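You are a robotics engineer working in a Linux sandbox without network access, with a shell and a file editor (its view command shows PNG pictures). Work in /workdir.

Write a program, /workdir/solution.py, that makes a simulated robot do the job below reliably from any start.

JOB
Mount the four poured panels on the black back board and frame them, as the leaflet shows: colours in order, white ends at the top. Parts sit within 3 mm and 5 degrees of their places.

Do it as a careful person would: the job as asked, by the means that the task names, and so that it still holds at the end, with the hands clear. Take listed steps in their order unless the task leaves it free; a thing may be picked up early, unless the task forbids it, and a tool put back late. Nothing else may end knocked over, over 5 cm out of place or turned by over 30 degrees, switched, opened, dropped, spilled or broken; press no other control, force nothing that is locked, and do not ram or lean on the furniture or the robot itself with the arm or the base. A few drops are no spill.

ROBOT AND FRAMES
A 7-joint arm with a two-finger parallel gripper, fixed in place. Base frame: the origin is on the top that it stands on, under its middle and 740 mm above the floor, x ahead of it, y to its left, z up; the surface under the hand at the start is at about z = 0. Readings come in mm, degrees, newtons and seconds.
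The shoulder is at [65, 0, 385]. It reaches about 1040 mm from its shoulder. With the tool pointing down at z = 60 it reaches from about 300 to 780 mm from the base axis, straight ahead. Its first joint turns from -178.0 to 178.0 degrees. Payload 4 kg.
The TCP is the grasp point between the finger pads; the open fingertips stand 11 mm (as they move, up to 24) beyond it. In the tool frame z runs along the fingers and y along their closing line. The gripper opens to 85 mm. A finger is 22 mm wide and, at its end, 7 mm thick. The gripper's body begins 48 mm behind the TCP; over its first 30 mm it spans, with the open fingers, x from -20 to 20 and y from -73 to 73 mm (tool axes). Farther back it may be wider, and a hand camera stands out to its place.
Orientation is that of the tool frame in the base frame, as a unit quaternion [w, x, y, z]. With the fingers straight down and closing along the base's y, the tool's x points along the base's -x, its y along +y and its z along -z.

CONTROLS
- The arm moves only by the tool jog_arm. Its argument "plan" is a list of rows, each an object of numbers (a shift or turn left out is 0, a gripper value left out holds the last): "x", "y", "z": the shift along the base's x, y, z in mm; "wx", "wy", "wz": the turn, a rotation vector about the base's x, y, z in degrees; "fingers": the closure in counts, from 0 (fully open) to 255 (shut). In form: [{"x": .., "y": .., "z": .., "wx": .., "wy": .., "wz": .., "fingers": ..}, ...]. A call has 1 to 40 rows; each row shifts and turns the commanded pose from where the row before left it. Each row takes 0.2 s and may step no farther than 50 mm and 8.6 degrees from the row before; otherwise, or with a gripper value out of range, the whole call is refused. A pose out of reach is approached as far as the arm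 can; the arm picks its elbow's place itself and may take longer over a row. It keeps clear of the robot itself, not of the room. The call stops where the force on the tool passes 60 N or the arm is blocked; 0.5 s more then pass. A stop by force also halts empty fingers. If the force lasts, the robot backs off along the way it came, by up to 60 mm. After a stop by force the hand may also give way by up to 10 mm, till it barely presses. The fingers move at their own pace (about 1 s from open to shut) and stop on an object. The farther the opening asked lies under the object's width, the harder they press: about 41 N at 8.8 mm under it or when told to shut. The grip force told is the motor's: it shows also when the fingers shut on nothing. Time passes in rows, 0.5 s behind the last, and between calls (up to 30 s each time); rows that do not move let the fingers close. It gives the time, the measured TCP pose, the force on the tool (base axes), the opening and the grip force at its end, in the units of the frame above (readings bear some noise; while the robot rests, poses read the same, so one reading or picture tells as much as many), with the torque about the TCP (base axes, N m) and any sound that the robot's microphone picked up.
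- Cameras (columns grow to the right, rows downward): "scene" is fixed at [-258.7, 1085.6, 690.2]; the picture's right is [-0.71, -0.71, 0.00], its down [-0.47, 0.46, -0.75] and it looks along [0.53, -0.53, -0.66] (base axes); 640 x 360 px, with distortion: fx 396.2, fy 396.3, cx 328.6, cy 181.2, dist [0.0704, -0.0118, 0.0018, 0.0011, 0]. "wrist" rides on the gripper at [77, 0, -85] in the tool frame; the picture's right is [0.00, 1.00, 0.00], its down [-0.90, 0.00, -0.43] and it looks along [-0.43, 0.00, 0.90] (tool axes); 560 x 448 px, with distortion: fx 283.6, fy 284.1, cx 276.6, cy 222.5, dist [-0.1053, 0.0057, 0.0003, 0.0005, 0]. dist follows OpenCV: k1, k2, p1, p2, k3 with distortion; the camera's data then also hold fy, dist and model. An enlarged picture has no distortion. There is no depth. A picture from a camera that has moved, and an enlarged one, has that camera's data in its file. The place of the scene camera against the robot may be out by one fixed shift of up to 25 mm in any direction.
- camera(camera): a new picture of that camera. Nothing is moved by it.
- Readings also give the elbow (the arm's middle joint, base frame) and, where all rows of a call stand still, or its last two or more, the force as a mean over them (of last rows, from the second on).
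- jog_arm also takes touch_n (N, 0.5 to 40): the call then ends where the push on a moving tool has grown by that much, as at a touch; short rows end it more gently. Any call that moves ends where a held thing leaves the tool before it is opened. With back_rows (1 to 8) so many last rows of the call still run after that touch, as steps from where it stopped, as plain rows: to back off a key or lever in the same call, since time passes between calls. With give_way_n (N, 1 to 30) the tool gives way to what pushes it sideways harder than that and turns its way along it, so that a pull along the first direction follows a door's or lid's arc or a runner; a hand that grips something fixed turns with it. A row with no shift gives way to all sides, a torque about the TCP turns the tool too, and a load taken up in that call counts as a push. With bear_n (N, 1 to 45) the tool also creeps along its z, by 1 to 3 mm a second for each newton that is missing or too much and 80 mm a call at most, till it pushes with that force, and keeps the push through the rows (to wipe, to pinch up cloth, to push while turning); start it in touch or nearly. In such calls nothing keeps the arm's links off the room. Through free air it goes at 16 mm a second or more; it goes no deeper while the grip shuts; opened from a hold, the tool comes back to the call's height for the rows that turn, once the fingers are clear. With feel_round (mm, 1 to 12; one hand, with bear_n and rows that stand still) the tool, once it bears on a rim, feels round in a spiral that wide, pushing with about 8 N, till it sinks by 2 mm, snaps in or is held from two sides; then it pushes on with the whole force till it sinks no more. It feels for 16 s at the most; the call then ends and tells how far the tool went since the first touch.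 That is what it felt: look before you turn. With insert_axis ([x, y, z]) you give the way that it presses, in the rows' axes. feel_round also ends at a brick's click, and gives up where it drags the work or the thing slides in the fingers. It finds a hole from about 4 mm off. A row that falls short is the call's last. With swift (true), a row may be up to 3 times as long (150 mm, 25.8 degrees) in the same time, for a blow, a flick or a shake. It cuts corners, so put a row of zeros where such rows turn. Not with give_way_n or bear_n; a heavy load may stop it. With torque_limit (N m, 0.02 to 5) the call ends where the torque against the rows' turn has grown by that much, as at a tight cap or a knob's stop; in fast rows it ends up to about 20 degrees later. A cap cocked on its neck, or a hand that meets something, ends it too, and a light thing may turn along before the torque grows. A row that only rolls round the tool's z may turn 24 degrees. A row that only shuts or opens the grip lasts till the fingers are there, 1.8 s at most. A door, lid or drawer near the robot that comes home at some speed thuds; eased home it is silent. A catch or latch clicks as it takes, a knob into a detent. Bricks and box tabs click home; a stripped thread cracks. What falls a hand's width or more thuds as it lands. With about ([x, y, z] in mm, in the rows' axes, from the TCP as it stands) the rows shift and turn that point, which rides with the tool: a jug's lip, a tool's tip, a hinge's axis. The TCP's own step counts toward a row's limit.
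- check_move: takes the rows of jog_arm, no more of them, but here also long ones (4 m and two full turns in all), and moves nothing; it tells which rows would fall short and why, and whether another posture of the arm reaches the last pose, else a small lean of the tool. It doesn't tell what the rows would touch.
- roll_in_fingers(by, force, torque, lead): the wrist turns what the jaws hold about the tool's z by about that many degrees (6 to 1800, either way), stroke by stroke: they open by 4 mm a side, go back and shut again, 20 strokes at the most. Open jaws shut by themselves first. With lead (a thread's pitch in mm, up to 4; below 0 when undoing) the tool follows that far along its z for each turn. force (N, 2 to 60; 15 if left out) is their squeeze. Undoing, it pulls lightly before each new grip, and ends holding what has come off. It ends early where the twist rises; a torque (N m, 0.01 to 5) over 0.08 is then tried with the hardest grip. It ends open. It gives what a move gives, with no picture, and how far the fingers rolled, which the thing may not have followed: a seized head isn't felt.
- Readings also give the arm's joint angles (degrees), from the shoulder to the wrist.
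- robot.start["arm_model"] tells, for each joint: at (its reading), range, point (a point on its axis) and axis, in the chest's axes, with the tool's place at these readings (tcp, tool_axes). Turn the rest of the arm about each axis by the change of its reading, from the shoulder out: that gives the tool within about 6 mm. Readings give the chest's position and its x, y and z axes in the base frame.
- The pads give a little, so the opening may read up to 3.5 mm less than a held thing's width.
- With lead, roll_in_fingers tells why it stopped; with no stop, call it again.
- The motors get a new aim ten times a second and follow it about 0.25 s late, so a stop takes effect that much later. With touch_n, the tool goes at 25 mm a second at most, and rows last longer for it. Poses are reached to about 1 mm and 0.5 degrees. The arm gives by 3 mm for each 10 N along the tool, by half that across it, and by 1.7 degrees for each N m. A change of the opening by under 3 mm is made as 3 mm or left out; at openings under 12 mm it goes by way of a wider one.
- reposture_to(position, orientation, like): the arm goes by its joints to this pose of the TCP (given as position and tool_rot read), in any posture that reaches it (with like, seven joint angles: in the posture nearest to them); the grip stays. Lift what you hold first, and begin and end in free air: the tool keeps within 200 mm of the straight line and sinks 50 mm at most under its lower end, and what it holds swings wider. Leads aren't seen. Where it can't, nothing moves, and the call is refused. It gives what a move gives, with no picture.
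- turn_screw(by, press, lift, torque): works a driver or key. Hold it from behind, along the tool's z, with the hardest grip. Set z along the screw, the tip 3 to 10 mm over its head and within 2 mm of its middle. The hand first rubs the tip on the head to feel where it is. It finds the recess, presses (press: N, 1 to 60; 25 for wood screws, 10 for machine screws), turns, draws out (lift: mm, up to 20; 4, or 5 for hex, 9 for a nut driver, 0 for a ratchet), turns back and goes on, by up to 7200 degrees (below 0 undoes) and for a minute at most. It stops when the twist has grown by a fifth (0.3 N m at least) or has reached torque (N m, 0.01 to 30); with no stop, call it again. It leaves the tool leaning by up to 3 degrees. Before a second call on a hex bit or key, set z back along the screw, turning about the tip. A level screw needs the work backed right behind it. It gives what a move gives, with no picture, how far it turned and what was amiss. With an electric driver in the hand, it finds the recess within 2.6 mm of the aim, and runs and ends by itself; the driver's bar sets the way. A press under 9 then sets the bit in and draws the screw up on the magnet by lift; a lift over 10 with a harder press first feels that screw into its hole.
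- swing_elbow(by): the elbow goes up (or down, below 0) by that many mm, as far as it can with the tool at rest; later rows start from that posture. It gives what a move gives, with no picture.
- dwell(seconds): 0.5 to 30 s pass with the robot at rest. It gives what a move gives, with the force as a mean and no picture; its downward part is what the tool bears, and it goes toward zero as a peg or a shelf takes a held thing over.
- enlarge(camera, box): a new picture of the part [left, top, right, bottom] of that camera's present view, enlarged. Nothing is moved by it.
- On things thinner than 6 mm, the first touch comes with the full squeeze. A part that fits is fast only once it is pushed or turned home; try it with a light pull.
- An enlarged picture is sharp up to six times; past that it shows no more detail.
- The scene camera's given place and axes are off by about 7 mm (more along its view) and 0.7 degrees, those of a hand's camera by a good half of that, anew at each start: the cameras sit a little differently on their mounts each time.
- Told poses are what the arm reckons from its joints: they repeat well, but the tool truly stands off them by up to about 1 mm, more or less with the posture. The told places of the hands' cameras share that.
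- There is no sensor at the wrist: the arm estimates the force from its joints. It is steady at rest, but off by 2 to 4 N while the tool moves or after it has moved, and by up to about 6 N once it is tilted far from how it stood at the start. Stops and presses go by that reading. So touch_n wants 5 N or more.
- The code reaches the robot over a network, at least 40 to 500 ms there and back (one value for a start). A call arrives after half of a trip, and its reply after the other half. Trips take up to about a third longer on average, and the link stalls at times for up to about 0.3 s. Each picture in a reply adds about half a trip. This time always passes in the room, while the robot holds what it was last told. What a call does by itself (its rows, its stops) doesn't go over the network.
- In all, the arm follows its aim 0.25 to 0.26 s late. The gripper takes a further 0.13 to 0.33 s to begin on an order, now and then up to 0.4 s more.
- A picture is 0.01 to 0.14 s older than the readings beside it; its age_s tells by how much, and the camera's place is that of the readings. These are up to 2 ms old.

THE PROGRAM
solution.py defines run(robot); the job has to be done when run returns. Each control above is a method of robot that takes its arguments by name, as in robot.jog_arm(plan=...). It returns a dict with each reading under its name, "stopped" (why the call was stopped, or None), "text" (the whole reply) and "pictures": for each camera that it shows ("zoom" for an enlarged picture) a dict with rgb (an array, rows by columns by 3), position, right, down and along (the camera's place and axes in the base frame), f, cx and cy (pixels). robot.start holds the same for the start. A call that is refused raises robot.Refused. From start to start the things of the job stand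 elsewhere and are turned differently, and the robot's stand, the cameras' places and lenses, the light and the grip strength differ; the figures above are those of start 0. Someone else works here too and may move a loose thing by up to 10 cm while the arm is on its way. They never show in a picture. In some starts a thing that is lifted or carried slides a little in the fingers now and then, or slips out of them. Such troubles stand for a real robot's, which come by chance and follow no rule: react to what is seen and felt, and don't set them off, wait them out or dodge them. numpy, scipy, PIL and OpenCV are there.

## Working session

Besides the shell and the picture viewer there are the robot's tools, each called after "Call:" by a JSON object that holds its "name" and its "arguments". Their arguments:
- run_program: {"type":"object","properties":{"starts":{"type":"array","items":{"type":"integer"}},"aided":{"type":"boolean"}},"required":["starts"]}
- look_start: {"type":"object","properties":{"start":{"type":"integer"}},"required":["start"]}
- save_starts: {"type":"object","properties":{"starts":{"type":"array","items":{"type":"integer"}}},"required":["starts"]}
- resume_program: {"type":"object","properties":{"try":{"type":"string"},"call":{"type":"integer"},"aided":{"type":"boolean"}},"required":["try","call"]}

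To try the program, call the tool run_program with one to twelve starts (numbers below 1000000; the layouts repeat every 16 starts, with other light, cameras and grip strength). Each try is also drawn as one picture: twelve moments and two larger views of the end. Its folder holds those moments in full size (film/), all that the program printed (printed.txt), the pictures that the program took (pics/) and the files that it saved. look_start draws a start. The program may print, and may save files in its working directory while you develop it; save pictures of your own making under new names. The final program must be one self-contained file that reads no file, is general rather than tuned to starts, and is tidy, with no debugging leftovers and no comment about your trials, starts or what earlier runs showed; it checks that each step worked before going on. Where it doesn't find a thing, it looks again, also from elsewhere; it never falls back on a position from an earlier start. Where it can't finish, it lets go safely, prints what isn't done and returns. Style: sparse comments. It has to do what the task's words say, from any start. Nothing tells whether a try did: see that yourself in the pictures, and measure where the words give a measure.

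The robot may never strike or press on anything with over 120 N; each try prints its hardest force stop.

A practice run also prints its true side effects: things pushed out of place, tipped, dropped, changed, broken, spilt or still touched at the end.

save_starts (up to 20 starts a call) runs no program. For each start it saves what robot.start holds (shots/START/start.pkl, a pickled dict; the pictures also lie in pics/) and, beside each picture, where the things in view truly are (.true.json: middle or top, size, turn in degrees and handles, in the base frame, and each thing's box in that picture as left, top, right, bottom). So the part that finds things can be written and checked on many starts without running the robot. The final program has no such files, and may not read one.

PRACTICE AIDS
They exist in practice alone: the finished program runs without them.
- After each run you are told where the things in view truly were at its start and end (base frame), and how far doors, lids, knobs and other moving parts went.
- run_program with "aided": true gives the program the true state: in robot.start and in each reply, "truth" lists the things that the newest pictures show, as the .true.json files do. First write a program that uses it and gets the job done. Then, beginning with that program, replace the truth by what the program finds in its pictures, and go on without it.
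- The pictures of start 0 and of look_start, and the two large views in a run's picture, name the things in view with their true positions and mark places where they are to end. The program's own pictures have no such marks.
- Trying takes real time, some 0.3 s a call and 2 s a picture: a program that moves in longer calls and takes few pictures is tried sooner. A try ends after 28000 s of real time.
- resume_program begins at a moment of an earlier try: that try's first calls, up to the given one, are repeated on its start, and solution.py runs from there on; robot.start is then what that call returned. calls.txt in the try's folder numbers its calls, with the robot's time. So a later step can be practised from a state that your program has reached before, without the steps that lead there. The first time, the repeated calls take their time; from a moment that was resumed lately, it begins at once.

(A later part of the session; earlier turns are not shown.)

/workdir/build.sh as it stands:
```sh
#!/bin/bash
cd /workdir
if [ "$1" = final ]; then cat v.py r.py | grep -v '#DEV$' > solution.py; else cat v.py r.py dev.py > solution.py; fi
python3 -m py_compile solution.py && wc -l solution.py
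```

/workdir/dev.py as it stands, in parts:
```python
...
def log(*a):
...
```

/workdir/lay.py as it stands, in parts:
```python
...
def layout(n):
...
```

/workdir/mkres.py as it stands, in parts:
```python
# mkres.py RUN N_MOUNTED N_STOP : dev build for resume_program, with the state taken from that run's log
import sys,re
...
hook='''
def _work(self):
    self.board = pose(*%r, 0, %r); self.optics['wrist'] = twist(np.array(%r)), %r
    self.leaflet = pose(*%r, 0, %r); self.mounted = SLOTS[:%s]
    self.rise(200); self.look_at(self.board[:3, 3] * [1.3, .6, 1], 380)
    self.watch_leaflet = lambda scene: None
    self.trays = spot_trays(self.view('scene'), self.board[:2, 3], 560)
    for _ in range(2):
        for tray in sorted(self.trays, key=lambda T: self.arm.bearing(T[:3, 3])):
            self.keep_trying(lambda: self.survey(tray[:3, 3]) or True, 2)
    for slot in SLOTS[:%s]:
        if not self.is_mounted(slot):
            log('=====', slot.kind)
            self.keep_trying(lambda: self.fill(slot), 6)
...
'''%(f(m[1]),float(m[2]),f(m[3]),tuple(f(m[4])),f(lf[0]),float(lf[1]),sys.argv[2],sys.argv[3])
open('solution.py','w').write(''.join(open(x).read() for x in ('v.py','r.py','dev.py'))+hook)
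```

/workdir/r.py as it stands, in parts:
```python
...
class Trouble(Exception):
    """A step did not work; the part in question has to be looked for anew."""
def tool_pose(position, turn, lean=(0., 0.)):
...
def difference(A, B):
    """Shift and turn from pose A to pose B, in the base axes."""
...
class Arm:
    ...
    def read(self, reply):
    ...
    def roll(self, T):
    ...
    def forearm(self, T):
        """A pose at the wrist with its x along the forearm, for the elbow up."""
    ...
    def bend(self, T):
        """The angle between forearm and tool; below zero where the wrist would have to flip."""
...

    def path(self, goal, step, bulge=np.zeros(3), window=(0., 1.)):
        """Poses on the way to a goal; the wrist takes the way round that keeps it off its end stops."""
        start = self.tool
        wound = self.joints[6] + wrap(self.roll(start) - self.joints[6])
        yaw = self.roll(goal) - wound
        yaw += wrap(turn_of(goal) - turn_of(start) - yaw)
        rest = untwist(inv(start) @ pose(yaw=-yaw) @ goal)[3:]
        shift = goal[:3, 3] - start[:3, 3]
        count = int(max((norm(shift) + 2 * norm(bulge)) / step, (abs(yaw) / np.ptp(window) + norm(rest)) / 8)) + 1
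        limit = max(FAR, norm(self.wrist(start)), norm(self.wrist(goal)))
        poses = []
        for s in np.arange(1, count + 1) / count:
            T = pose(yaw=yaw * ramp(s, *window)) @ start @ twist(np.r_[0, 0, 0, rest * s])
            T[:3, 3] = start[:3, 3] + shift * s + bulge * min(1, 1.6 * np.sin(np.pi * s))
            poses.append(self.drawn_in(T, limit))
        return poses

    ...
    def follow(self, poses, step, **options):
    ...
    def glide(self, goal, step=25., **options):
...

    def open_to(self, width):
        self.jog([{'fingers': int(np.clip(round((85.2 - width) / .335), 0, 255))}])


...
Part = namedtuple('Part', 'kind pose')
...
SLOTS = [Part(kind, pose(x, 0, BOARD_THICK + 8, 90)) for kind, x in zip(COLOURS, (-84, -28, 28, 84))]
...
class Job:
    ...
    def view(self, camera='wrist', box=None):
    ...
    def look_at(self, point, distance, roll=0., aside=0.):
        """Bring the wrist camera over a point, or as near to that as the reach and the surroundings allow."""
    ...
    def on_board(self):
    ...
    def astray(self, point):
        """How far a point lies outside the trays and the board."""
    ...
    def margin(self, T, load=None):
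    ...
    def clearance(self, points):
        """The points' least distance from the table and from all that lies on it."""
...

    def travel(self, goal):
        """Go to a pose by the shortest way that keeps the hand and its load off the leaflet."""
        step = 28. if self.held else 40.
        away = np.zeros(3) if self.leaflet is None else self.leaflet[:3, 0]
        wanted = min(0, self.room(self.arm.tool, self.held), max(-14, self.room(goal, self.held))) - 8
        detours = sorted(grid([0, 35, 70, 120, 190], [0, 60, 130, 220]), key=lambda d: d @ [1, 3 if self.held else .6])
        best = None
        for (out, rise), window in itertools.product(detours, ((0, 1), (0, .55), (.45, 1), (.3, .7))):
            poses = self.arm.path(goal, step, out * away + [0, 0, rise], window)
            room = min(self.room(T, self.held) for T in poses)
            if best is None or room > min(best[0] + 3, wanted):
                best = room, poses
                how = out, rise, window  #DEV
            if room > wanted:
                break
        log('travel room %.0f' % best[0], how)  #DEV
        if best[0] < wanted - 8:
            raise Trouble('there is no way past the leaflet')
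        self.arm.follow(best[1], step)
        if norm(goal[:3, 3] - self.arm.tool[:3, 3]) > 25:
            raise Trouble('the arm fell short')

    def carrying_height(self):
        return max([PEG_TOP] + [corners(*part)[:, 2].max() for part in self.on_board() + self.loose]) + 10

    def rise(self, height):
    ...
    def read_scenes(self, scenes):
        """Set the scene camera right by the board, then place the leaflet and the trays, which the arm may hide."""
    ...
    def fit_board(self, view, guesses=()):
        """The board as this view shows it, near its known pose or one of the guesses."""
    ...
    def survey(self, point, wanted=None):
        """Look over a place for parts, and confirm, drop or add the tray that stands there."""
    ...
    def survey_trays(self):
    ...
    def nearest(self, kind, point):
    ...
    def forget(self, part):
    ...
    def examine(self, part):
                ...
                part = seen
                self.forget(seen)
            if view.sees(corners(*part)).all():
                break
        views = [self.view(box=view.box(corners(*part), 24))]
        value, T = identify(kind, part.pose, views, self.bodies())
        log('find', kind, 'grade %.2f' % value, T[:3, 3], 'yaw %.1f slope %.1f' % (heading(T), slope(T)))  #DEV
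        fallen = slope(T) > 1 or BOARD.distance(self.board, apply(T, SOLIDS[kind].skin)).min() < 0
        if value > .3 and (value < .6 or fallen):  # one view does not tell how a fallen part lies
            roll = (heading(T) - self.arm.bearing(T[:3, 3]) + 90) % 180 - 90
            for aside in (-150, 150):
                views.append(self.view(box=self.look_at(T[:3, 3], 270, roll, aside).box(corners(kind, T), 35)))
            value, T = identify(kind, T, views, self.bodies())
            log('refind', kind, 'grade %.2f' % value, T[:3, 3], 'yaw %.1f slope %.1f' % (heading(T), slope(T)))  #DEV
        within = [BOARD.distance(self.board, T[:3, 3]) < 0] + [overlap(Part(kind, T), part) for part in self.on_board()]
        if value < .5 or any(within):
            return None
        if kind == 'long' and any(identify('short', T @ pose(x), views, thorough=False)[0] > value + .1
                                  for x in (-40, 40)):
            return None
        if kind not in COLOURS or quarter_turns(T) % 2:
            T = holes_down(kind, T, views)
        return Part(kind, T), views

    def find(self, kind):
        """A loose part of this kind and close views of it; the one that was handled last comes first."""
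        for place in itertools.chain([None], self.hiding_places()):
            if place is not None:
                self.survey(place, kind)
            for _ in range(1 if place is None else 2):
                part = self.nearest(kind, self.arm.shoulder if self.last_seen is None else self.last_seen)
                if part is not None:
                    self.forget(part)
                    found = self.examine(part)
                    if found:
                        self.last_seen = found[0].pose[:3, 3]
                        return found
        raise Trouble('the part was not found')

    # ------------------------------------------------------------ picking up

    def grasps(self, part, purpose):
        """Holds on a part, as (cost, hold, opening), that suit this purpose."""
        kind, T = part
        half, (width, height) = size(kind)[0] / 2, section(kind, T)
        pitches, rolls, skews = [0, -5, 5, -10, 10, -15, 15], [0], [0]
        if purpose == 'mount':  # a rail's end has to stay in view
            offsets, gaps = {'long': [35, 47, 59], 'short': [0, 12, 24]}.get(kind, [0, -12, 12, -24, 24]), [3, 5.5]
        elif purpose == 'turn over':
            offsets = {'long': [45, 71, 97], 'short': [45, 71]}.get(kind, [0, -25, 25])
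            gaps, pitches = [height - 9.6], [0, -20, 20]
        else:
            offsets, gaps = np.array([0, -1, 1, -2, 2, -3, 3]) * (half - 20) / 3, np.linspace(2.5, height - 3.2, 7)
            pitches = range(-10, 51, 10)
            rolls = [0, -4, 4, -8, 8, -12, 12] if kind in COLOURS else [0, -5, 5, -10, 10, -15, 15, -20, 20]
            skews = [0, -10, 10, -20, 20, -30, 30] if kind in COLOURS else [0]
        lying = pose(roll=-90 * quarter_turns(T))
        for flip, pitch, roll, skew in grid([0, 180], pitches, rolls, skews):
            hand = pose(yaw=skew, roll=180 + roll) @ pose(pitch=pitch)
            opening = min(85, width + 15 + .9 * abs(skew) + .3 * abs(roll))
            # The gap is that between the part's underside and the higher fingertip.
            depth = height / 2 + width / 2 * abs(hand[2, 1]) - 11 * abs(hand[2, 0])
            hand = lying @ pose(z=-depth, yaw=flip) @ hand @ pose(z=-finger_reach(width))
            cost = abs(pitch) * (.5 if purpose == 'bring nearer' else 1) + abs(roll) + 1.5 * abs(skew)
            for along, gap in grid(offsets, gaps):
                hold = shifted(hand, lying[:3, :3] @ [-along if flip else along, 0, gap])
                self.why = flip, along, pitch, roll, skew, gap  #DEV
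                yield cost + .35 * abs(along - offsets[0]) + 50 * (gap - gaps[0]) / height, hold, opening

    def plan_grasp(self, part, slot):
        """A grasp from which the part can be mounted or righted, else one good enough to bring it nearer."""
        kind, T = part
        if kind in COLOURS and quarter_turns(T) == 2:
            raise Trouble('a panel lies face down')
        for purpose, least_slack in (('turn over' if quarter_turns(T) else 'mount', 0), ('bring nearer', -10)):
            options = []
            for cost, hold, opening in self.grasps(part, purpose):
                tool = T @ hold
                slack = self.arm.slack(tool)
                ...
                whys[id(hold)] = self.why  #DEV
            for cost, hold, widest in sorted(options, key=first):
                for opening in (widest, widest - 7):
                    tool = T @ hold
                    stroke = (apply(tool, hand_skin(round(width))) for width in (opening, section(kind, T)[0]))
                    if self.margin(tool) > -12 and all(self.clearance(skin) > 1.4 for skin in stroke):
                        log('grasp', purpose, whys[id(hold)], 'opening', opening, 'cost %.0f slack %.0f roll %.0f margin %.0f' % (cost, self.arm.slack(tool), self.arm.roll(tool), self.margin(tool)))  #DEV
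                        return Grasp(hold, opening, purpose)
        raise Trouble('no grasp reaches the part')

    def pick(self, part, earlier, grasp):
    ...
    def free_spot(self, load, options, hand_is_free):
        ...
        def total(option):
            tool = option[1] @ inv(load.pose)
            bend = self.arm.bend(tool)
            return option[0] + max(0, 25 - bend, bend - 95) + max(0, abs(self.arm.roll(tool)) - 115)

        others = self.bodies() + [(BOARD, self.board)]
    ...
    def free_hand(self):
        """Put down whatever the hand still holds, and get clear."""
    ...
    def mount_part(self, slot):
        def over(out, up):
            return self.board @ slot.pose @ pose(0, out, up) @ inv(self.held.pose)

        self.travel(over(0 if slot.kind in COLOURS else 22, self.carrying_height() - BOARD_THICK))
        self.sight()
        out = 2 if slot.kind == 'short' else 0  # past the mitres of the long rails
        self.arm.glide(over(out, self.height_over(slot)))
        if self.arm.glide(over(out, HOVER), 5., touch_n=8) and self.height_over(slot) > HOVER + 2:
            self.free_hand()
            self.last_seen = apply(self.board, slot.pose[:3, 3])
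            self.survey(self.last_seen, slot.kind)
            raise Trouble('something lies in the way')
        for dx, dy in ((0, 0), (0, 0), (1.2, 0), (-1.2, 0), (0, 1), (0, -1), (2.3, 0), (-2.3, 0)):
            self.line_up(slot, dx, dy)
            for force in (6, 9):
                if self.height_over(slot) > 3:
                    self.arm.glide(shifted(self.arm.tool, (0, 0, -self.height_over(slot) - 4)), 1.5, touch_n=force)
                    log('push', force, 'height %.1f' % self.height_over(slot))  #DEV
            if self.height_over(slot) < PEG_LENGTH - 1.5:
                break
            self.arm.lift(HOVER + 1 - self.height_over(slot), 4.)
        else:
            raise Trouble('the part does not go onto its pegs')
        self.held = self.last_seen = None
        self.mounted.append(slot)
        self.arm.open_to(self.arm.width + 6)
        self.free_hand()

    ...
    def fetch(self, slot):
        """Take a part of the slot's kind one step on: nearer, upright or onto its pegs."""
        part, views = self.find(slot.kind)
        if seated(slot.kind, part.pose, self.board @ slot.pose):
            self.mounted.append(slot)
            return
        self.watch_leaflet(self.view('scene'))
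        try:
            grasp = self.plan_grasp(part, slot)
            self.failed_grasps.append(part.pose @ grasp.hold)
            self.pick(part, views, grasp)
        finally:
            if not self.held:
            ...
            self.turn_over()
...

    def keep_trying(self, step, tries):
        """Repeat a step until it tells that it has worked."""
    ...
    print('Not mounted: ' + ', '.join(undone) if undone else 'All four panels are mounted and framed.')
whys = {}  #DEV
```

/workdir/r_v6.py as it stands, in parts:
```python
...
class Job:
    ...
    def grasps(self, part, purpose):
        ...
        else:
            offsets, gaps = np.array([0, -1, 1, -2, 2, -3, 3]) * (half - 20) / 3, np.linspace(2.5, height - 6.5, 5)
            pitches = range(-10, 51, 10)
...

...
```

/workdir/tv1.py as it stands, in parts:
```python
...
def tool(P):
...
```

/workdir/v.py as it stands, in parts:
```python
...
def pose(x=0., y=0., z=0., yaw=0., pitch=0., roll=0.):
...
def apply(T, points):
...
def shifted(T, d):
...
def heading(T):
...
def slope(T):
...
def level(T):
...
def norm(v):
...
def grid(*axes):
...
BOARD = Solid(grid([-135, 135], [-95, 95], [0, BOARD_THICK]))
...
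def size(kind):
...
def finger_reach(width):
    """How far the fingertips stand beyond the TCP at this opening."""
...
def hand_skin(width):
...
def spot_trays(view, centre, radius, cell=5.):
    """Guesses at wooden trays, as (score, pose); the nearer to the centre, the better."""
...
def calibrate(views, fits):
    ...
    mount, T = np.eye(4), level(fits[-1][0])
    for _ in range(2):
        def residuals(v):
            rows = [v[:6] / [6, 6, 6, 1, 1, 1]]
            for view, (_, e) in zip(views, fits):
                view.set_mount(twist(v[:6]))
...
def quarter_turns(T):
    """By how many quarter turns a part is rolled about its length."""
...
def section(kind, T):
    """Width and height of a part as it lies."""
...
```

```bash
cd /workdir && sed -n "400,575p" runs/030_start65/log.txt | grep ' jog \|^grasp\|TROUBLE\|^=====\|^travel' | sed 's/ F \[[^]]*\]//; s/{.touch_n.: [0-9]*}//; s/ t [0-9.]*//' | cut -c1-130 | awk '{k=$0; sub(/.*J \[/,"",k); split(k,a,","); if(/jog/){ if((a[5]-p5)^2+(a[7]-p7)^2+(a[3]-p3)^2>150) {if(tr)print tr; print}; tr=""; p5=a[5];p7=a[7];p3=a[3]} else if(/^travel/) tr=""; else print}' | head -60
```

```text
grasp mount (180.00, 0.00, 0.00, 0.00, 0.00, 3.00) opening 56.50 cost 36 slack 125 roll -163 margin 64
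   #203 jog 22  [79.3, 397.6, 119.8] w 85.20 0.10 J [100, 39, 19, 116, -26, 28, -136] Ez 708  
   #213 jog 22  [222.3, 529.0, 67.0] w 42.00 34.70 J [59, 60, -25, 82, 31, 44, -7] Ez 598  
===== long
   #234 jog 12  [617.9, 465.0, 255.9] w 85.20 0.20 J [33, 55, -18, 49, 17, 62, -8] Ez 624  
grasp bring nearer (0.00, 0.00, 40.00, 0.00, 0.00, 2.50) opening 30.80 cost 23 slack 4 roll 64 margin 4
   #238 jog 11  [680.8, 502.8, 122.4] w 85.20 0.20 J [13, 82, -52, 38, 17, 49, 63] Ez 443  
   #248 jog 24  [36.3, 530.8, 71.5] w 16.00 36.00 J [96, 60, -24, 108, -78, -56, 25] Ez 592  
   #255 jog 12  [48.3, 524.2, 270.6] w 84.80 0.00 J [58, 55, -70, 80, -128, -80, 142] Ez 630  
grasp mount (0.00, 35.00, 0.00, 0.00, 0.00, 3.00) opening 30.80 cost 6 slack 134 roll -44 margin 134
   #259 jog 7  [76.1, 568.0, 121.3] w 84.80 0.00 J [62, 65, -54, 78, -125, -63, 99] Ez 564  
   #269 jog 18  [194.7, 475.2, 68.4] w 16.00 36.60 J [36, 88, -84, 95, -91, -84, 175] Ez 400  {'out of reach, approached as far as
TROUBLE the arm fell short
   #273 jog 7  [50.5, 512.9, 72.5] w 16.00 35.40 J [55, 88, -85, 91, -91, -85, 152] Ez 403  
   #280 jog 6  [68.2, 462.0, 269.8] w 84.80 0.00 J [48, 68, -96, 93, -112, -95, 124] Ez 546  
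grasp mount (0.00, 35.00, 0.00, 0.00, 0.00, 3.00) opening 30.80 cost 6 slack 189 roll 29 margin 187
   #284 jog 5  [52.5, 513.1, 122.0] w 84.80 0.00 J [54, 84, -88, 90, -95, -88, 153] Ez 434  
   #294 jog 10  [118.7, 483.3, 67.6] w 16.00 36.30 J [45, 90, -86, 96, -89, -86, 175] Ez 391  {'out of reach, approached as far as
TROUBLE the arm fell short
```

```bash
cd /workdir && sed -n '/#247 /,/#249 /p' runs/030_start65/log.txt | cut -c1-170; python3 - <<'E'
import re,glob,numpy as np
np.set_printoptions(precision=0,suppress=True,linewidth=200)
for f in sorted(glob.glob('runs/02[1239]_*/log.txt')+glob.glob('runs/030_*/log.txt')+glob.glob('runs/01[79]_*/log.txt')):
    X=np.array([[int(x) for x in m[0].split(',')]+[int(m[1])] for m in re.findall(r' J \[(.*?)\] Ez (\d+)',open(f).read())])
    if abs(X[:,2]).max()>62 or abs(X[:,4]).max()>55 or X[:,5].min()<10 or abs(X[:,6]).max()>165: print(f[5:17],'J3',X[:,2].min(),X[:,2].max(),'J5',X[:,4].min(),X[:,4].max(),'J6',X[:,5].min(),X[:,5].max(),'J7',X[:,6].min(),X[:,6].max(),'Ez',X[:,7].min())
E
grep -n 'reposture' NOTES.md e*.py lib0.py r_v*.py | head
```

```text
   #247 camera wrist
hold 0.76 steady 0.76 sunk 0.48  [ 0.37 -0.3  -0.2  -0.    0.01 -0.08]
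spot cost 36 [ 49.35 541.8   20.  ] 44.41 bend 37 roll -68 wrist [-104.57  390.99  274.84]
travel room 79 (0.00, 0.00, (0, 1))
   #248 jog 24  t 463.70 [36.3, 530.8, 71.5] F [-1.0, -2.4, -1.1] w 16.00 36.00 J [96, 60, -24, 108, -78, -56, 25] Ez 592  
   #249 camera wrist
017_start29/ J3 -42 45 J5 -36 57 J6 1 82 J7 -129 101 Ez 445
017_start38/ J3 -10 74 J5 -72 34 J6 -4 107 J7 -120 143 Ez 280
019_start33/ J3 -56 10 J5 -3 63 J6 3 83 J7 -81 108 Ez 478
021_start48/ J3 -35 39 J5 -39 53 J6 8 84 J7 -109 129 Ez 455
021_start49/ J3 -55 38 J5 -38 60 J6 15 87 J7 -139 99 Ez 380
021_start50/ J3 -31 30 J5 -45 61 J6 7 82 J7 -119 78 Ez 498
021_start51/ J3 -33 44 J5 -44 43 J6 1 80 J7 -119 122 Ez 433
021_start53/ J3 -25 61 J5 -71 41 J6 19 90 J7 -78 125 Ez 374
021_start54/ J3 -35 49 J5 -34 57 J6 9 80 J7 -148 76 Ez 525
021_start55/ J3 -47 34 J5 -37 53 J6 -3 84 J7 -132 112 Ez 466
022_start58/ J3 -6 58 J5 -69 10 J6 20 85 J7 -106 121 Ez 440
022_start59/ J3 -44 31 J5 -38 50 J6 8 78 J7 -107 103 Ez 426
022_start60/ J3 -28 42 J5 -42 33 J6 4 79 J7 -114 135 Ez 416
022_start61/ J3 -42 51 J5 -41 57 J6 1 81 J7 -129 104 Ez 444
022_start62/ J3 -45 32 J5 -36 64 J6 -4 82 J7 -120 70 Ez 449
022_start63/ J3 -40 47 J5 -80 67 J6 1 84 J7 -149 101 Ez 449
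023_start64/ J3 1 63 J5 -49 -1 J6 49 90 J7 -63 104 Ez 580
023_start65/ J3 -64 22 J5 -32 65 J6 -1 102 J7 -142 84 Ez 367
023_start66/ J3 -51 23 J5 -29 78 J6 8 83 J7 -131 105 Ez 468
023_start67/ J3 -48 45 J5 -50 32 J6 -7 80 J7 -116 126 Ez 353
023_start68/ J3 -16 47 J5 -47 12 J6 4 88 J7 -121 124 Ez 410
029_start206 J3 -19 54 J5 -55 32 J6 -2 87 J7 -105 115 Ez 470
029_start222 J3 -16 56 J5 -61 28 J6 -3 88 J7 -104 131 Ez 471
029_start242 J3 -33 51 J5 -55 45 J6 -8 93 J7 -115 124 Ez 333
029_start281 J3 -35 58 J5 -62 25 J6 -1 82 J7 -117 93 Ez 347
030_start301 J3 -38 27 J5 -22 43 J6 6 81 J7 -75 93 Ez 542
030_start304 J3 -30 57 J5 -63 32 J6 17 86 J7 -134 103 Ez 320
030_start311 J3 -56 42 J5 -36 52 J6 6 84 J7 -131 113 Ez 324
030_start65/ J3 -112 21 J5 -128 46 J6 -112 74 J7 -143 175 Ez 340
030_start68/ J3 -22 48 J5 -51 25 J6 -28 89 J7 -87 143 Ez 320
030_start69/ J3 -40 39 J5 -36 64 J6 15 74 J7 -96 140 Ez 411
```

```bash
cd /workdir && cp r.py r_v8.py && cp v.py v_v8.py && python3 - <<'E'
r=open('r.py').read()
def rep(s,a,b):
    assert s.count(a)==1,(s.count(a),a); return s.replace(a,b)
r=rep(r,"np.linspace(2.5, height - 3.2, 7)","np.linspace(2.5, height - 6.5, 5)")
r=rep(r,'''    def path(self, goal''','''    def splay(self, T):
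        """How far the forearm has to twist to bend the wrist toward the tool."""
        _, aside, up = T[:3, 2] @ self.forearm(T)[:3, :3]
        return np.degrees(np.arctan2(abs(aside), -up))

    def path(self, goal''')
r=rep(r,'''    def open_to(self, width):''','''    def is_twisted(self):
        return self.joints[5] < -10 or abs(self.joints[4]) > 90 or abs(self.joints[2]) > 80

    def untwist(self):
        """Go back to the usual posture, with the elbow up and the hand upright."""
        bearing = self.bearing(self.tool[:3, 3])
        T = tool_pose(self.shoulder + 500 * pose(yaw=bearing)[:3, 0], bearing)
        turn = np.roll(Rotation.from_matrix(T[:3, :3]).as_quat(), 1)
        self.read(self.robot.reposture_to(position=T[:3, 3].tolist(), orientation=turn.tolist(),
                                          like=[float(bearing), 25, 0, 75, 0, 80, 0]))

    def open_to(self, width):''')
r=r.replace("def untwist(self):","def straighten(self):")
a=r.index("    def travel(self, goal):"); b=r.index("    def carrying_height")
r=r[:a]+'''    def travel(self, goal):
        """Go to a pose by the shortest way that keeps the hand and its load off the leaflet, and the wrist bent."""
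        step = 28. if self.held else 40.
        away = np.zeros(3) if self.leaflet is None else self.leaflet[:3, 0]
        wanted = min(0, self.room(self.arm.tool, self.held), max(-14, self.room(goal, self.held))) - 8
        least_bend = min(10, self.arm.bend(self.arm.tool), self.arm.bend(goal)) - 5
        detours = sorted(grid([0, 35, 70, 120, 190], [0, 60, 130, 220]), key=lambda d: d @ [1, 3 if self.held else .6])
        ways = []
        for (out, rise), window in itertools.product(detours, ((0, 1), (0, .55), (.45, 1), (.3, .7))):
            poses = self.arm.path(goal, step, out * away + [0, 0, rise], window)
            cramped = max(0, wanted - min(self.room(T, self.held) for T in poses))
            flipped = max(0, least_bend - min(map(self.arm.bend, poses)))
            ways.append((5 * cramped + min(flipped, 10) + .03 * len(ways), cramped, poses))
            hows[id(poses)] = out, rise, window, cramped, flipped  #DEV
            if cramped == flipped == 0:
                break
        _, cramped, poses = min(ways, key=first)
        log('travel', hows[id(poses)])  #DEV
        if cramped > 8:
            raise Trouble('there is no way past the leaflet')
        self.arm.follow(poses, step)
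        if norm(goal[:3, 3] - self.arm.tool[:3, 3]) > 25:
            raise Trouble('the arm fell short')

'''+r[b:]
r=rep(r,"whys = {}  #DEV","whys, hows = {}, {}  #DEV")
r=rep(r,'''            return option[0] + max(0, 25 - bend, bend - 95) + max(0, abs(self.arm.roll(tool)) - 115)
''','''            strain = max(0, 25 - bend, bend - 95) + max(0, self.arm.splay(tool) - 60) / 2
            return option[0] + strain + max(0, abs(self.arm.roll(tool)) - 115)
''')
r=rep(r,'''                self.free_hand()
                if self.board_lost:''','''                self.free_hand()
                if self.arm.is_twisted():
                    self.rise(380)
                    self.arm.straighten()
                if self.board_lost:''')
r=rep(r,'''        if value > .3 and (value < .6 or fallen):  # one view does not tell how a fallen part lies
''','''        if fallen and BOARD.distance(self.board, T[:3, 3]) < 50:
            with suppress(Trouble):
                self.fit_board(view)
        if value > .3 and (value < .6 or fallen):  # one view does not tell how a fallen part lies
''')
r=rep(r,'''        """A grasp from which the part can be mounted or righted, else one good enough to bring it nearer."""''',
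'''        """A grasp from which the part can be mounted or righted, else one to bring it nearer, else None."""''')
r=rep(r,'''        raise Trouble('no grasp reaches the part')
''','''        return None

    def plan_push(self, part):
        """Where the shut fingers start, and how they move, to push an end of a hemmed-in part into the open."""
        kind, T = part
        half, (width, height) = size(kind)[0] / 2, section(kind, T)
        options = []
        for end, distance in grid([0, 180], [40, 60, 85]):
            lying = T @ pose(roll=-90 * quarter_turns(T)) @ pose(yaw=end)
            way = level(lying)[:3, 0]
            moved = shifted(lying, distance * way)
            axis = apply(moved, grid(np.linspace(-half, half, 12), [-width / 4, width / 4], [0]))
            if self.astray(moved[:3, 3]) > 40 or not all(map(self.is_open_table, axis)):
                continue
            grasp = moved @ pose(half - 20, 0, finger_reach(width) - height / 2 + 6, roll=180)
            room = min(3, self.clearance(apply(grasp, hand_skin(round(width + 12)))), self.clearance(axis))
            for flip, lean, aside, gap in grid([0, 180], [0, 15, 30], [0, -.3, .3], [3, height / 2, height - 5]):
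                tip = apply(lying, [-half - 17, aside * width, gap - height / 2])
                start = tool_pose(tip, heading(lying) + flip, -lean * pose(yaw=self.arm.bearing(tip))[:2, 1])
                start = start @ pose(z=-finger_reach(0))
                cost = .2 * distance - 10 * room + lean + 20 * abs(aside) + gap + .05 * abs(self.arm.roll(start))
                cost += 30 * sum(norm(difference(start, failed)) < 25 for failed in self.failed_grasps)
                options.append((cost, start, (distance + 6) * way))
        for cost, start, stroke in sorted(options, key=first):
            poses = [shifted(start, s * stroke) for s in np.linspace(0, 1, 8)]
            if all(self.margin(U) > -10 and self.clearance(apply(U, hand_skin(0))) > 1.4 for U in poses):
                log('push plan cost %.0f' % cost, start[:3, 3], stroke, 'roll %.0f' % self.arm.roll(start), 'slope %.0f' % slope(start))  #DEV
                return start, stroke
        raise Trouble('no grasp reaches the part')

    def push(self, part):
        start, stroke = self.plan_push(part)
        self.failed_grasps.append(start)
        self.travel(shifted(start, (0, 0, 70)))
        self.arm.open_to(0)
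        self.arm.glide(shifted(start, (0, 0, 30)))
        if not self.arm.glide(start, 5., touch_n=8):
            self.arm.glide(shifted(start, stroke), 5., touch_n=12)
            self.arm.glide(shifted(self.arm.tool, -4 * stroke / norm(stroke)))
''')
r=rep(r,'''            grasp = self.plan_grasp(part, slot)
''','''            grasp = self.plan_grasp(part, slot)
            if grasp is None:
                return self.push(part)
''')
open('r.py','w').write(r)
E
./build.sh; cat > tv11.py <<'E'
from lay import *
import os
def setup(n,k):
    h._LOG=open(os.devnull,'w'); j=layout(n); h._LOG=sys.stdout
    for slot in SLOTS[:k]:
        j.forget(j.nearest(slot.kind,j.arm.shoulder)); j.mounted.append(slot)
    j.forget(j.nearest(SLOTS[k].kind,j.arm.shoulder)); return j
t=time.time()
j=setup(5,5); print([p.pose[:2,3] for p in j.on_board()][-1])
j.plan_push(Part('long',pose(494,105.5,8.8,178,0,90))); print(time.time()-t)
j=setup(5,4); j.plan_push(Part('long',pose(479.8,106.4,8.8,178,0,-90))); print(time.time()-t)
j=setup(13,1); print([p.pose[:2,3] for p in j.on_board()][-1])
j.plan_push(Part('purple',pose(303.3,504.2,27,6.4,0,-21.8)));j.plan_push(Part('purple',pose(303.3,504.2,27,6.4,0,21.8))); print(time.time()-t)
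E
python3 tv11.py
```

```text
1704 solution.py
[470.96 126.05]
push plan cost -7 [342.96 104.17  33.13] [45.97 -1.61 -0.  ] roll -22 slope 180
1.1916522979736328
push plan cost -18 [328.99 111.67  28.23] [45.97 -1.61 -0.  ] roll -25 slope 180
2.268625259399414
[298.76 554.37]
push plan cost -16 [384.75 511.47  46.69] [-45.71  -5.13  -0.  ] roll -51 slope 180
push plan cost -16 [384.33 515.16  46.69] [-45.71  -5.13  -0.  ] roll -51 slope 180
3.362032651901245
```

```bash
cd /workdir && python3 - <<'E'
s=open('mkres.py').read()
s=s.replace("    self.rise(200); self.look_at(self.board[:3, 3] * [1.3, .6, 1], 380)\n","    self.keep_trying(lambda: self.rise(200) or self.look_at(self.board[:3, 3] * [1.3, .6, 1], 380), 2)\n")
s=s.replace("    self.trays = spot_trays(self.view('scene'), self.board[:2, 3], 560)\n","    self.read_scenes([self.view('scene')])\n")
s=s.replace("    for _ in range(2):\n        for tray in sorted(self.trays, key=lambda T: self.arm.bearing(T[:3, 3])):\n            self.keep_trying(lambda: self.survey(tray[:3, 3]) or True, 2)\n","    self.survey_trays(); self.last_seen = LAST\n")
s=s.replace("''.join(open(x).read() for x in ('v.py','r.py','dev.py'))+hook","''.join(open(x).read() for x in ('v.py','r.py','dev.py'))+hook.replace('LAST','np.array(%s)'%sys.argv[4] if len(sys.argv)>4 else 'None')")
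open('mkres.py','w').write(s)
E
sed -n '482,492p' runs/030_start69/log.txt | cut -c1-80; sed -n '149,159p' runs/030_start301/log.txt | cut -c1-80; sed -n '245,252p' runs/030_start69/calls.txt | cut -c1-100; python3 mkres.py 030_start69 5 6 '[494,105,8]'; tail -16 solution.py
```

```text
TROUBLE test drop 0.49 at [520. 153.  70.]
   #241 jog 1  t 427.20 [520.5, 152.8, 70.1] F [-0.7, -0.7, 2.0] w 0.00 17.90 J 
   #242 jog 1  t 428.40 [520.5, 152.8, 70.1] F [-0.7, -0.7, 1.9] w 0.00 17.40 J 
   #243 jog 1  t 430.00 [520.5, 152.8, 70.1] F [-0.7, -0.8, 1.9] w 14.00 0.00 J 
   #244 jog 3  t 431.60 [521.1, 151.7, 110.2] F [-0.9, 0.0, 0.2] w 14.00 0.00 J 
   #245 jog 1  t 434.10 [520.8, 152.1, 110.1] F [-0.9, 0.2, 0.7] w 85.00 0.00 J 
travel room 203 (0.00, 0.00, (0, 1))
   #246 jog 7  t 436.40 [467.0, 147.7, 304.7] F [-0.3, -0.3, 1.1] w 85.00 0.10 J
   #247 camera wrist
stock ((long, 0.37, [487. 115.  64.]), (long, 0.35, [493.  57.  20.]), (long, 0.
   #248 enlarge (212, 0, 351, 265)
TROUBLE test drop 0.94 at [305. 500.  68.]
   #67 jog 1  t 97.20 [304.7, 500.4, 67.4] F [-2.3, -1.9, 0.3] w 0.00 34.30 J [4
   #68 jog 1  t 98.00 [304.7, 500.4, 67.4] F [-2.4, -2.0, 0.3] w 0.00 34.40 J [4
   #69 jog 1  t 99.10 [304.7, 500.4, 67.4] F [-2.2, -1.9, 0.4] w 14.00 0.20 J [4
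   #70 jog 3  t 100.30 [304.8, 500.5, 110.4] F [-1.2, -1.5, -1.2] w 14.00 0.00 J
   #71 jog 1  t 102.20 [304.8, 500.6, 110.2] F [-1.2, -1.5, -1.2] w 84.80 0.10 J
travel room 206 (0.00, 0.00, (0, 1))
   #72 jog 17  t 106.20 [292.1, 473.4, 239.8] F [-0.4, -2.2, -0.5] w 84.80 0.00 
   #73 camera wrist
stock ((purple, 0.75, [305. 505.   9.]), (purple, 0.48, [244. 499.  17.]), (gold
   #74 enlarge (194, 55, 365, 204)
245 434.1 s jog_arm
246 436.4 s jog_arm
247 436.8 s camera
248 441.0 s enlarge
249 443.8 s jog_arm
250 444.2 s camera
251 453.6 s jog_arm
252 454.0 s camera
        log(traceback.format_exc()); print(traceback.format_exc()[-600:])
    finally:
        log('cpu', _time.process_time() - rec.t); pickle.dump(rec.calls, open('rec.pkl', 'wb'))

def _work(self):
    self.board = pose(*[473.61, 212.56], 0, 178.08); self.optics['wrist'] = twist(np.array([-3.71, 0.32, -3.69, 0.21, 0.19, 0.03])), (-0.03, -0.07)
    self.leaflet = pose(*[273.74, 312.69], 0, 3.0); self.mounted = SLOTS[:5]
    self.keep_trying(lambda: self.rise(200) or self.look_at(self.board[:3, 3] * [1.3, .6, 1], 380), 2)
    self.watch_leaflet = lambda scene: None
    self.read_scenes([self.view('scene')])
    self.survey_trays(); self.last_seen = np.array([494,105,8])
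    for slot in SLOTS[:6]:
        if not self.is_mounted(slot):
            log('=====', slot.kind)
            self.keep_trying(lambda: self.fill(slot), 6)
Job.work = _work
```

Call:
{"name": "resume_program", "arguments": {"try": "030_start69", "call": 245}}

```text
start 69: the program ran to its end; ended at 773 s after 160 calls; force stops 0; side effects: none; picture: runs/031_start69/film.png
truly, at the start (base frame, mm): black back board middle [474.0, 213.0, 10.0], turned -2.0 degrees; long oak rail middle [500.0, -126.0, 20.0], turned -180.0 degrees; long oak rail middle [500.0, -18.0, 20.0], turned -180.0 degrees; short oak rail middle [500.0, -72.0, 20.0], turned 0.0 degrees; short oak rail middle [500.0, 58.0, 20.0], turned 9.0 degrees; teal poured panel middle [411.0, 567.0, 17.0], turned -85.0 degrees; purple poured panel middle [651.0, 464.0, 17.0], turned -161.0 degrees; pink poured panel middle [556.0, 596.0, 17.0], turned 70.0 degrees; gold poured panel middle [411.0, 405.0, 17.0], turned -32.0 degrees; rail board middle [500.0, -45.0, 5.0], turned 90.0 degrees; picture leaflet middle [196.0, 311.0, 133.0], turned 93.0 degrees
truly, at the end (base frame, mm): black back board middle [475.0, 213.0, 10.0], turned -2.0 degrees; long oak rail middle [477.0, 299.0, 22.0], turned 178.0 degrees; long oak rail middle [472.0, 126.0, 22.0], turned -2.0 degrees; short oak rail middle [500.0, -72.0, 20.0], turned 0.0 degrees; short oak rail middle [500.0, 58.0, 20.0], turned 9.0 degrees; teal poured panel middle [559.0, 210.0, 19.0], turned 178.0 degrees; purple poured panel middle [502.0, 212.0, 19.0], turned 178.0 degrees; pink poured panel middle [447.0, 214.0, 19.0], turned 178.0 degrees; gold poured panel middle [391.0, 215.0, 19.0], turned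 178.0 degrees; picture leaflet middle [196.0, 311.0, 133.0], turned 93.0 degrees; rail board middle [500.0, -45.0, 5.0], turned 90.0 degrees; panel board middle [495.0, 525.0, 5.0], turned 95.0 degrees
Not mounted: short rail, short rail
```

```bash
cd /workdir && grep -n 'TROUBLE\|^=====\|^find\|^refind\|^grasp\|^push plan\|^inspect\|^holes' runs/031_start69/log.txt | cut -c1-140; python3 mkres.py 030_start301 1 2 '[303,504,20]'
```

```text
18:===== long
24:find long grade 0.77 [493.75 105.47   7.95] yaw -2.1 slope 90.0
34:refind long grade 0.69 [493.77 105.42   8.94] yaw -2.2 slope 90.0
35:holes (-0.01)
36:holes (-0.02)
51:push plan cost -4 [644.3   92.98  33.13] [-65.95   2.56   0.  ] roll -11 slope 180
66:find long grade 0.74 [433.17 107.3    8.16] yaw 177.8 slope 90.0
76:refind long grade 0.72 [433.51 107.29   8.86] yaw 177.7 slope 90.1
77:holes (0.01)
78:holes (-0.30)
94:grasp bring nearer (180.00, -113.90, 0.00, 0.00, 0.00, 2.50) opening 37.00 cost 41 slack 12 roll -26 margin -2
126:find long grade 0.68 [ 521.28 -143.97   16.85] yaw 0.6 slope 90.0
135:refind long grade 0.66 [ 521.45 -143.85   18.03] yaw 0.6 slope 89.9
136:holes (0.27)
137:holes ()
153:grasp turn over (0.00, 45.00, 0.00, 0.00, 0.00, 6.20) opening 37.00 cost 4 slack 176 roll 16 margin 176
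168:TROUBLE stopped in row 5: the held thing left the tool; the commanded pose is now the measured one
189:find long grade 0.66 [ 525.2  -144.45   16.82] yaw 0.6 slope 90.0
198:refind long grade 0.69 [ 525.07 -144.37   18.23] yaw 0.6 slope 89.9
199:holes (0.22)
200:holes ()
216:grasp turn over (0.00, 71.00, 0.00, 0.00, 0.00, 6.20) opening 37.00 cost 12 slack 147 roll 16 margin 147
251:find long grade 0.74 [ 606.66 -136.52   20.3 ] yaw -0.2 slope 0.0
252:holes ()
253:holes (-0.00)
255:grasp mount (0.00, 35.00, 0.00, 0.00, 0.00, 3.00) opening 30.80 cost 2 slack 104 roll 13 margin 104
270:TROUBLE stopped in row 5: the held thing left the tool; the commanded pose is now the measured one
281:find long grade 0.77 [ 607.21 -136.2    20.13] yaw 0.2 slope 0.0
282:holes ()
283:holes (-0.00)
285:grasp mount (0.00, 47.00, 5.00, 0.00, 0.00, 3.00) opening 30.80 cost 11 slack 120 roll 14 margin 120
336:inspect long [-0.55  0.58 -0.54  3.63 -0.24 -0.04] error 1.7 (0.83, 0.83, 0.82, 0.82) colour 0.99
```

Call:
{"name": "resume_program", "arguments": {"try": "030_start301", "call": 71}}

```text
start 301: the program ran to its end; ended at 444 s after 127 calls; force stops 1, the hardest at 60 N; side effects: none; picture: runs/032_start301/film.png
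truly, at the start (base frame, mm): black back board middle [309.0, 471.0, 10.0], turned -83.0 degrees; long oak rail middle [675.0, 504.0, 20.0], turned 100.0 degrees; long oak rail middle [557.0, 512.0, 20.0], turned -91.0 degrees; short oak rail middle [611.0, 511.0, 20.0], turned 89.0 degrees; short oak rail middle [503.0, 513.0, 20.0], turned -91.0 degrees; teal poured panel middle [-50.0, 401.0, 17.0], turned -3.0 degrees; purple poured panel middle [124.0, 626.0, 17.0], turned 170.0 degrees; pink poured panel middle [6.0, 616.0, 17.0], turned -154.0 degrees; gold poured panel middle [97.0, 421.0, 17.0], turned -176.0 degrees; picture leaflet middle [431.0, 172.0, 133.0], turned -173.0 degrees; rail board middle [584.0, 512.0, 5.0], turned 179.0 degrees
truly, at the end (base frame, mm): black back board middle [318.0, 502.0, 10.0], turned -86.0 degrees; long oak rail middle [676.0, 504.0, 20.0], turned 100.0 degrees; long oak rail middle [557.0, 512.0, 20.0], turned -91.0 degrees; short oak rail middle [600.0, 525.0, 17.0], turned 87.0 degrees; short oak rail middle [503.0, 513.0, 20.0], turned -91.0 degrees; teal poured panel middle [311.0, 587.0, 19.0], turned -86.0 degrees; purple poured panel middle [634.0, 437.0, 17.0], turned 167.0 degrees; pink poured panel middle [6.0, 616.0, 17.0], turned -154.0 degrees; gold poured panel middle [97.0, 421.0, 17.0], turned -176.0 degrees; rail board middle [584.0, 512.0, 5.0], turned 179.0 degrees; picture leaflet middle [431.0, 172.0, 133.0], turned -173.0 degrees
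truly, parts that move: medium pump slides from 0 (shut) to 18 (open) mm: -0 at the start, -0 to -0 on the way, -0 at the end; gold bottle lid turns from 0 (shut) to 150 (open) degrees: 0 at the start, 0 to 0 on the way, 0 at the end
Stopped: stopped in row 7: the held thing left the tool; the commanded pose is now the measured one
Not mounted: purple panel, pink panel, gold panel, long rail, long rail, short rail, short rail
```

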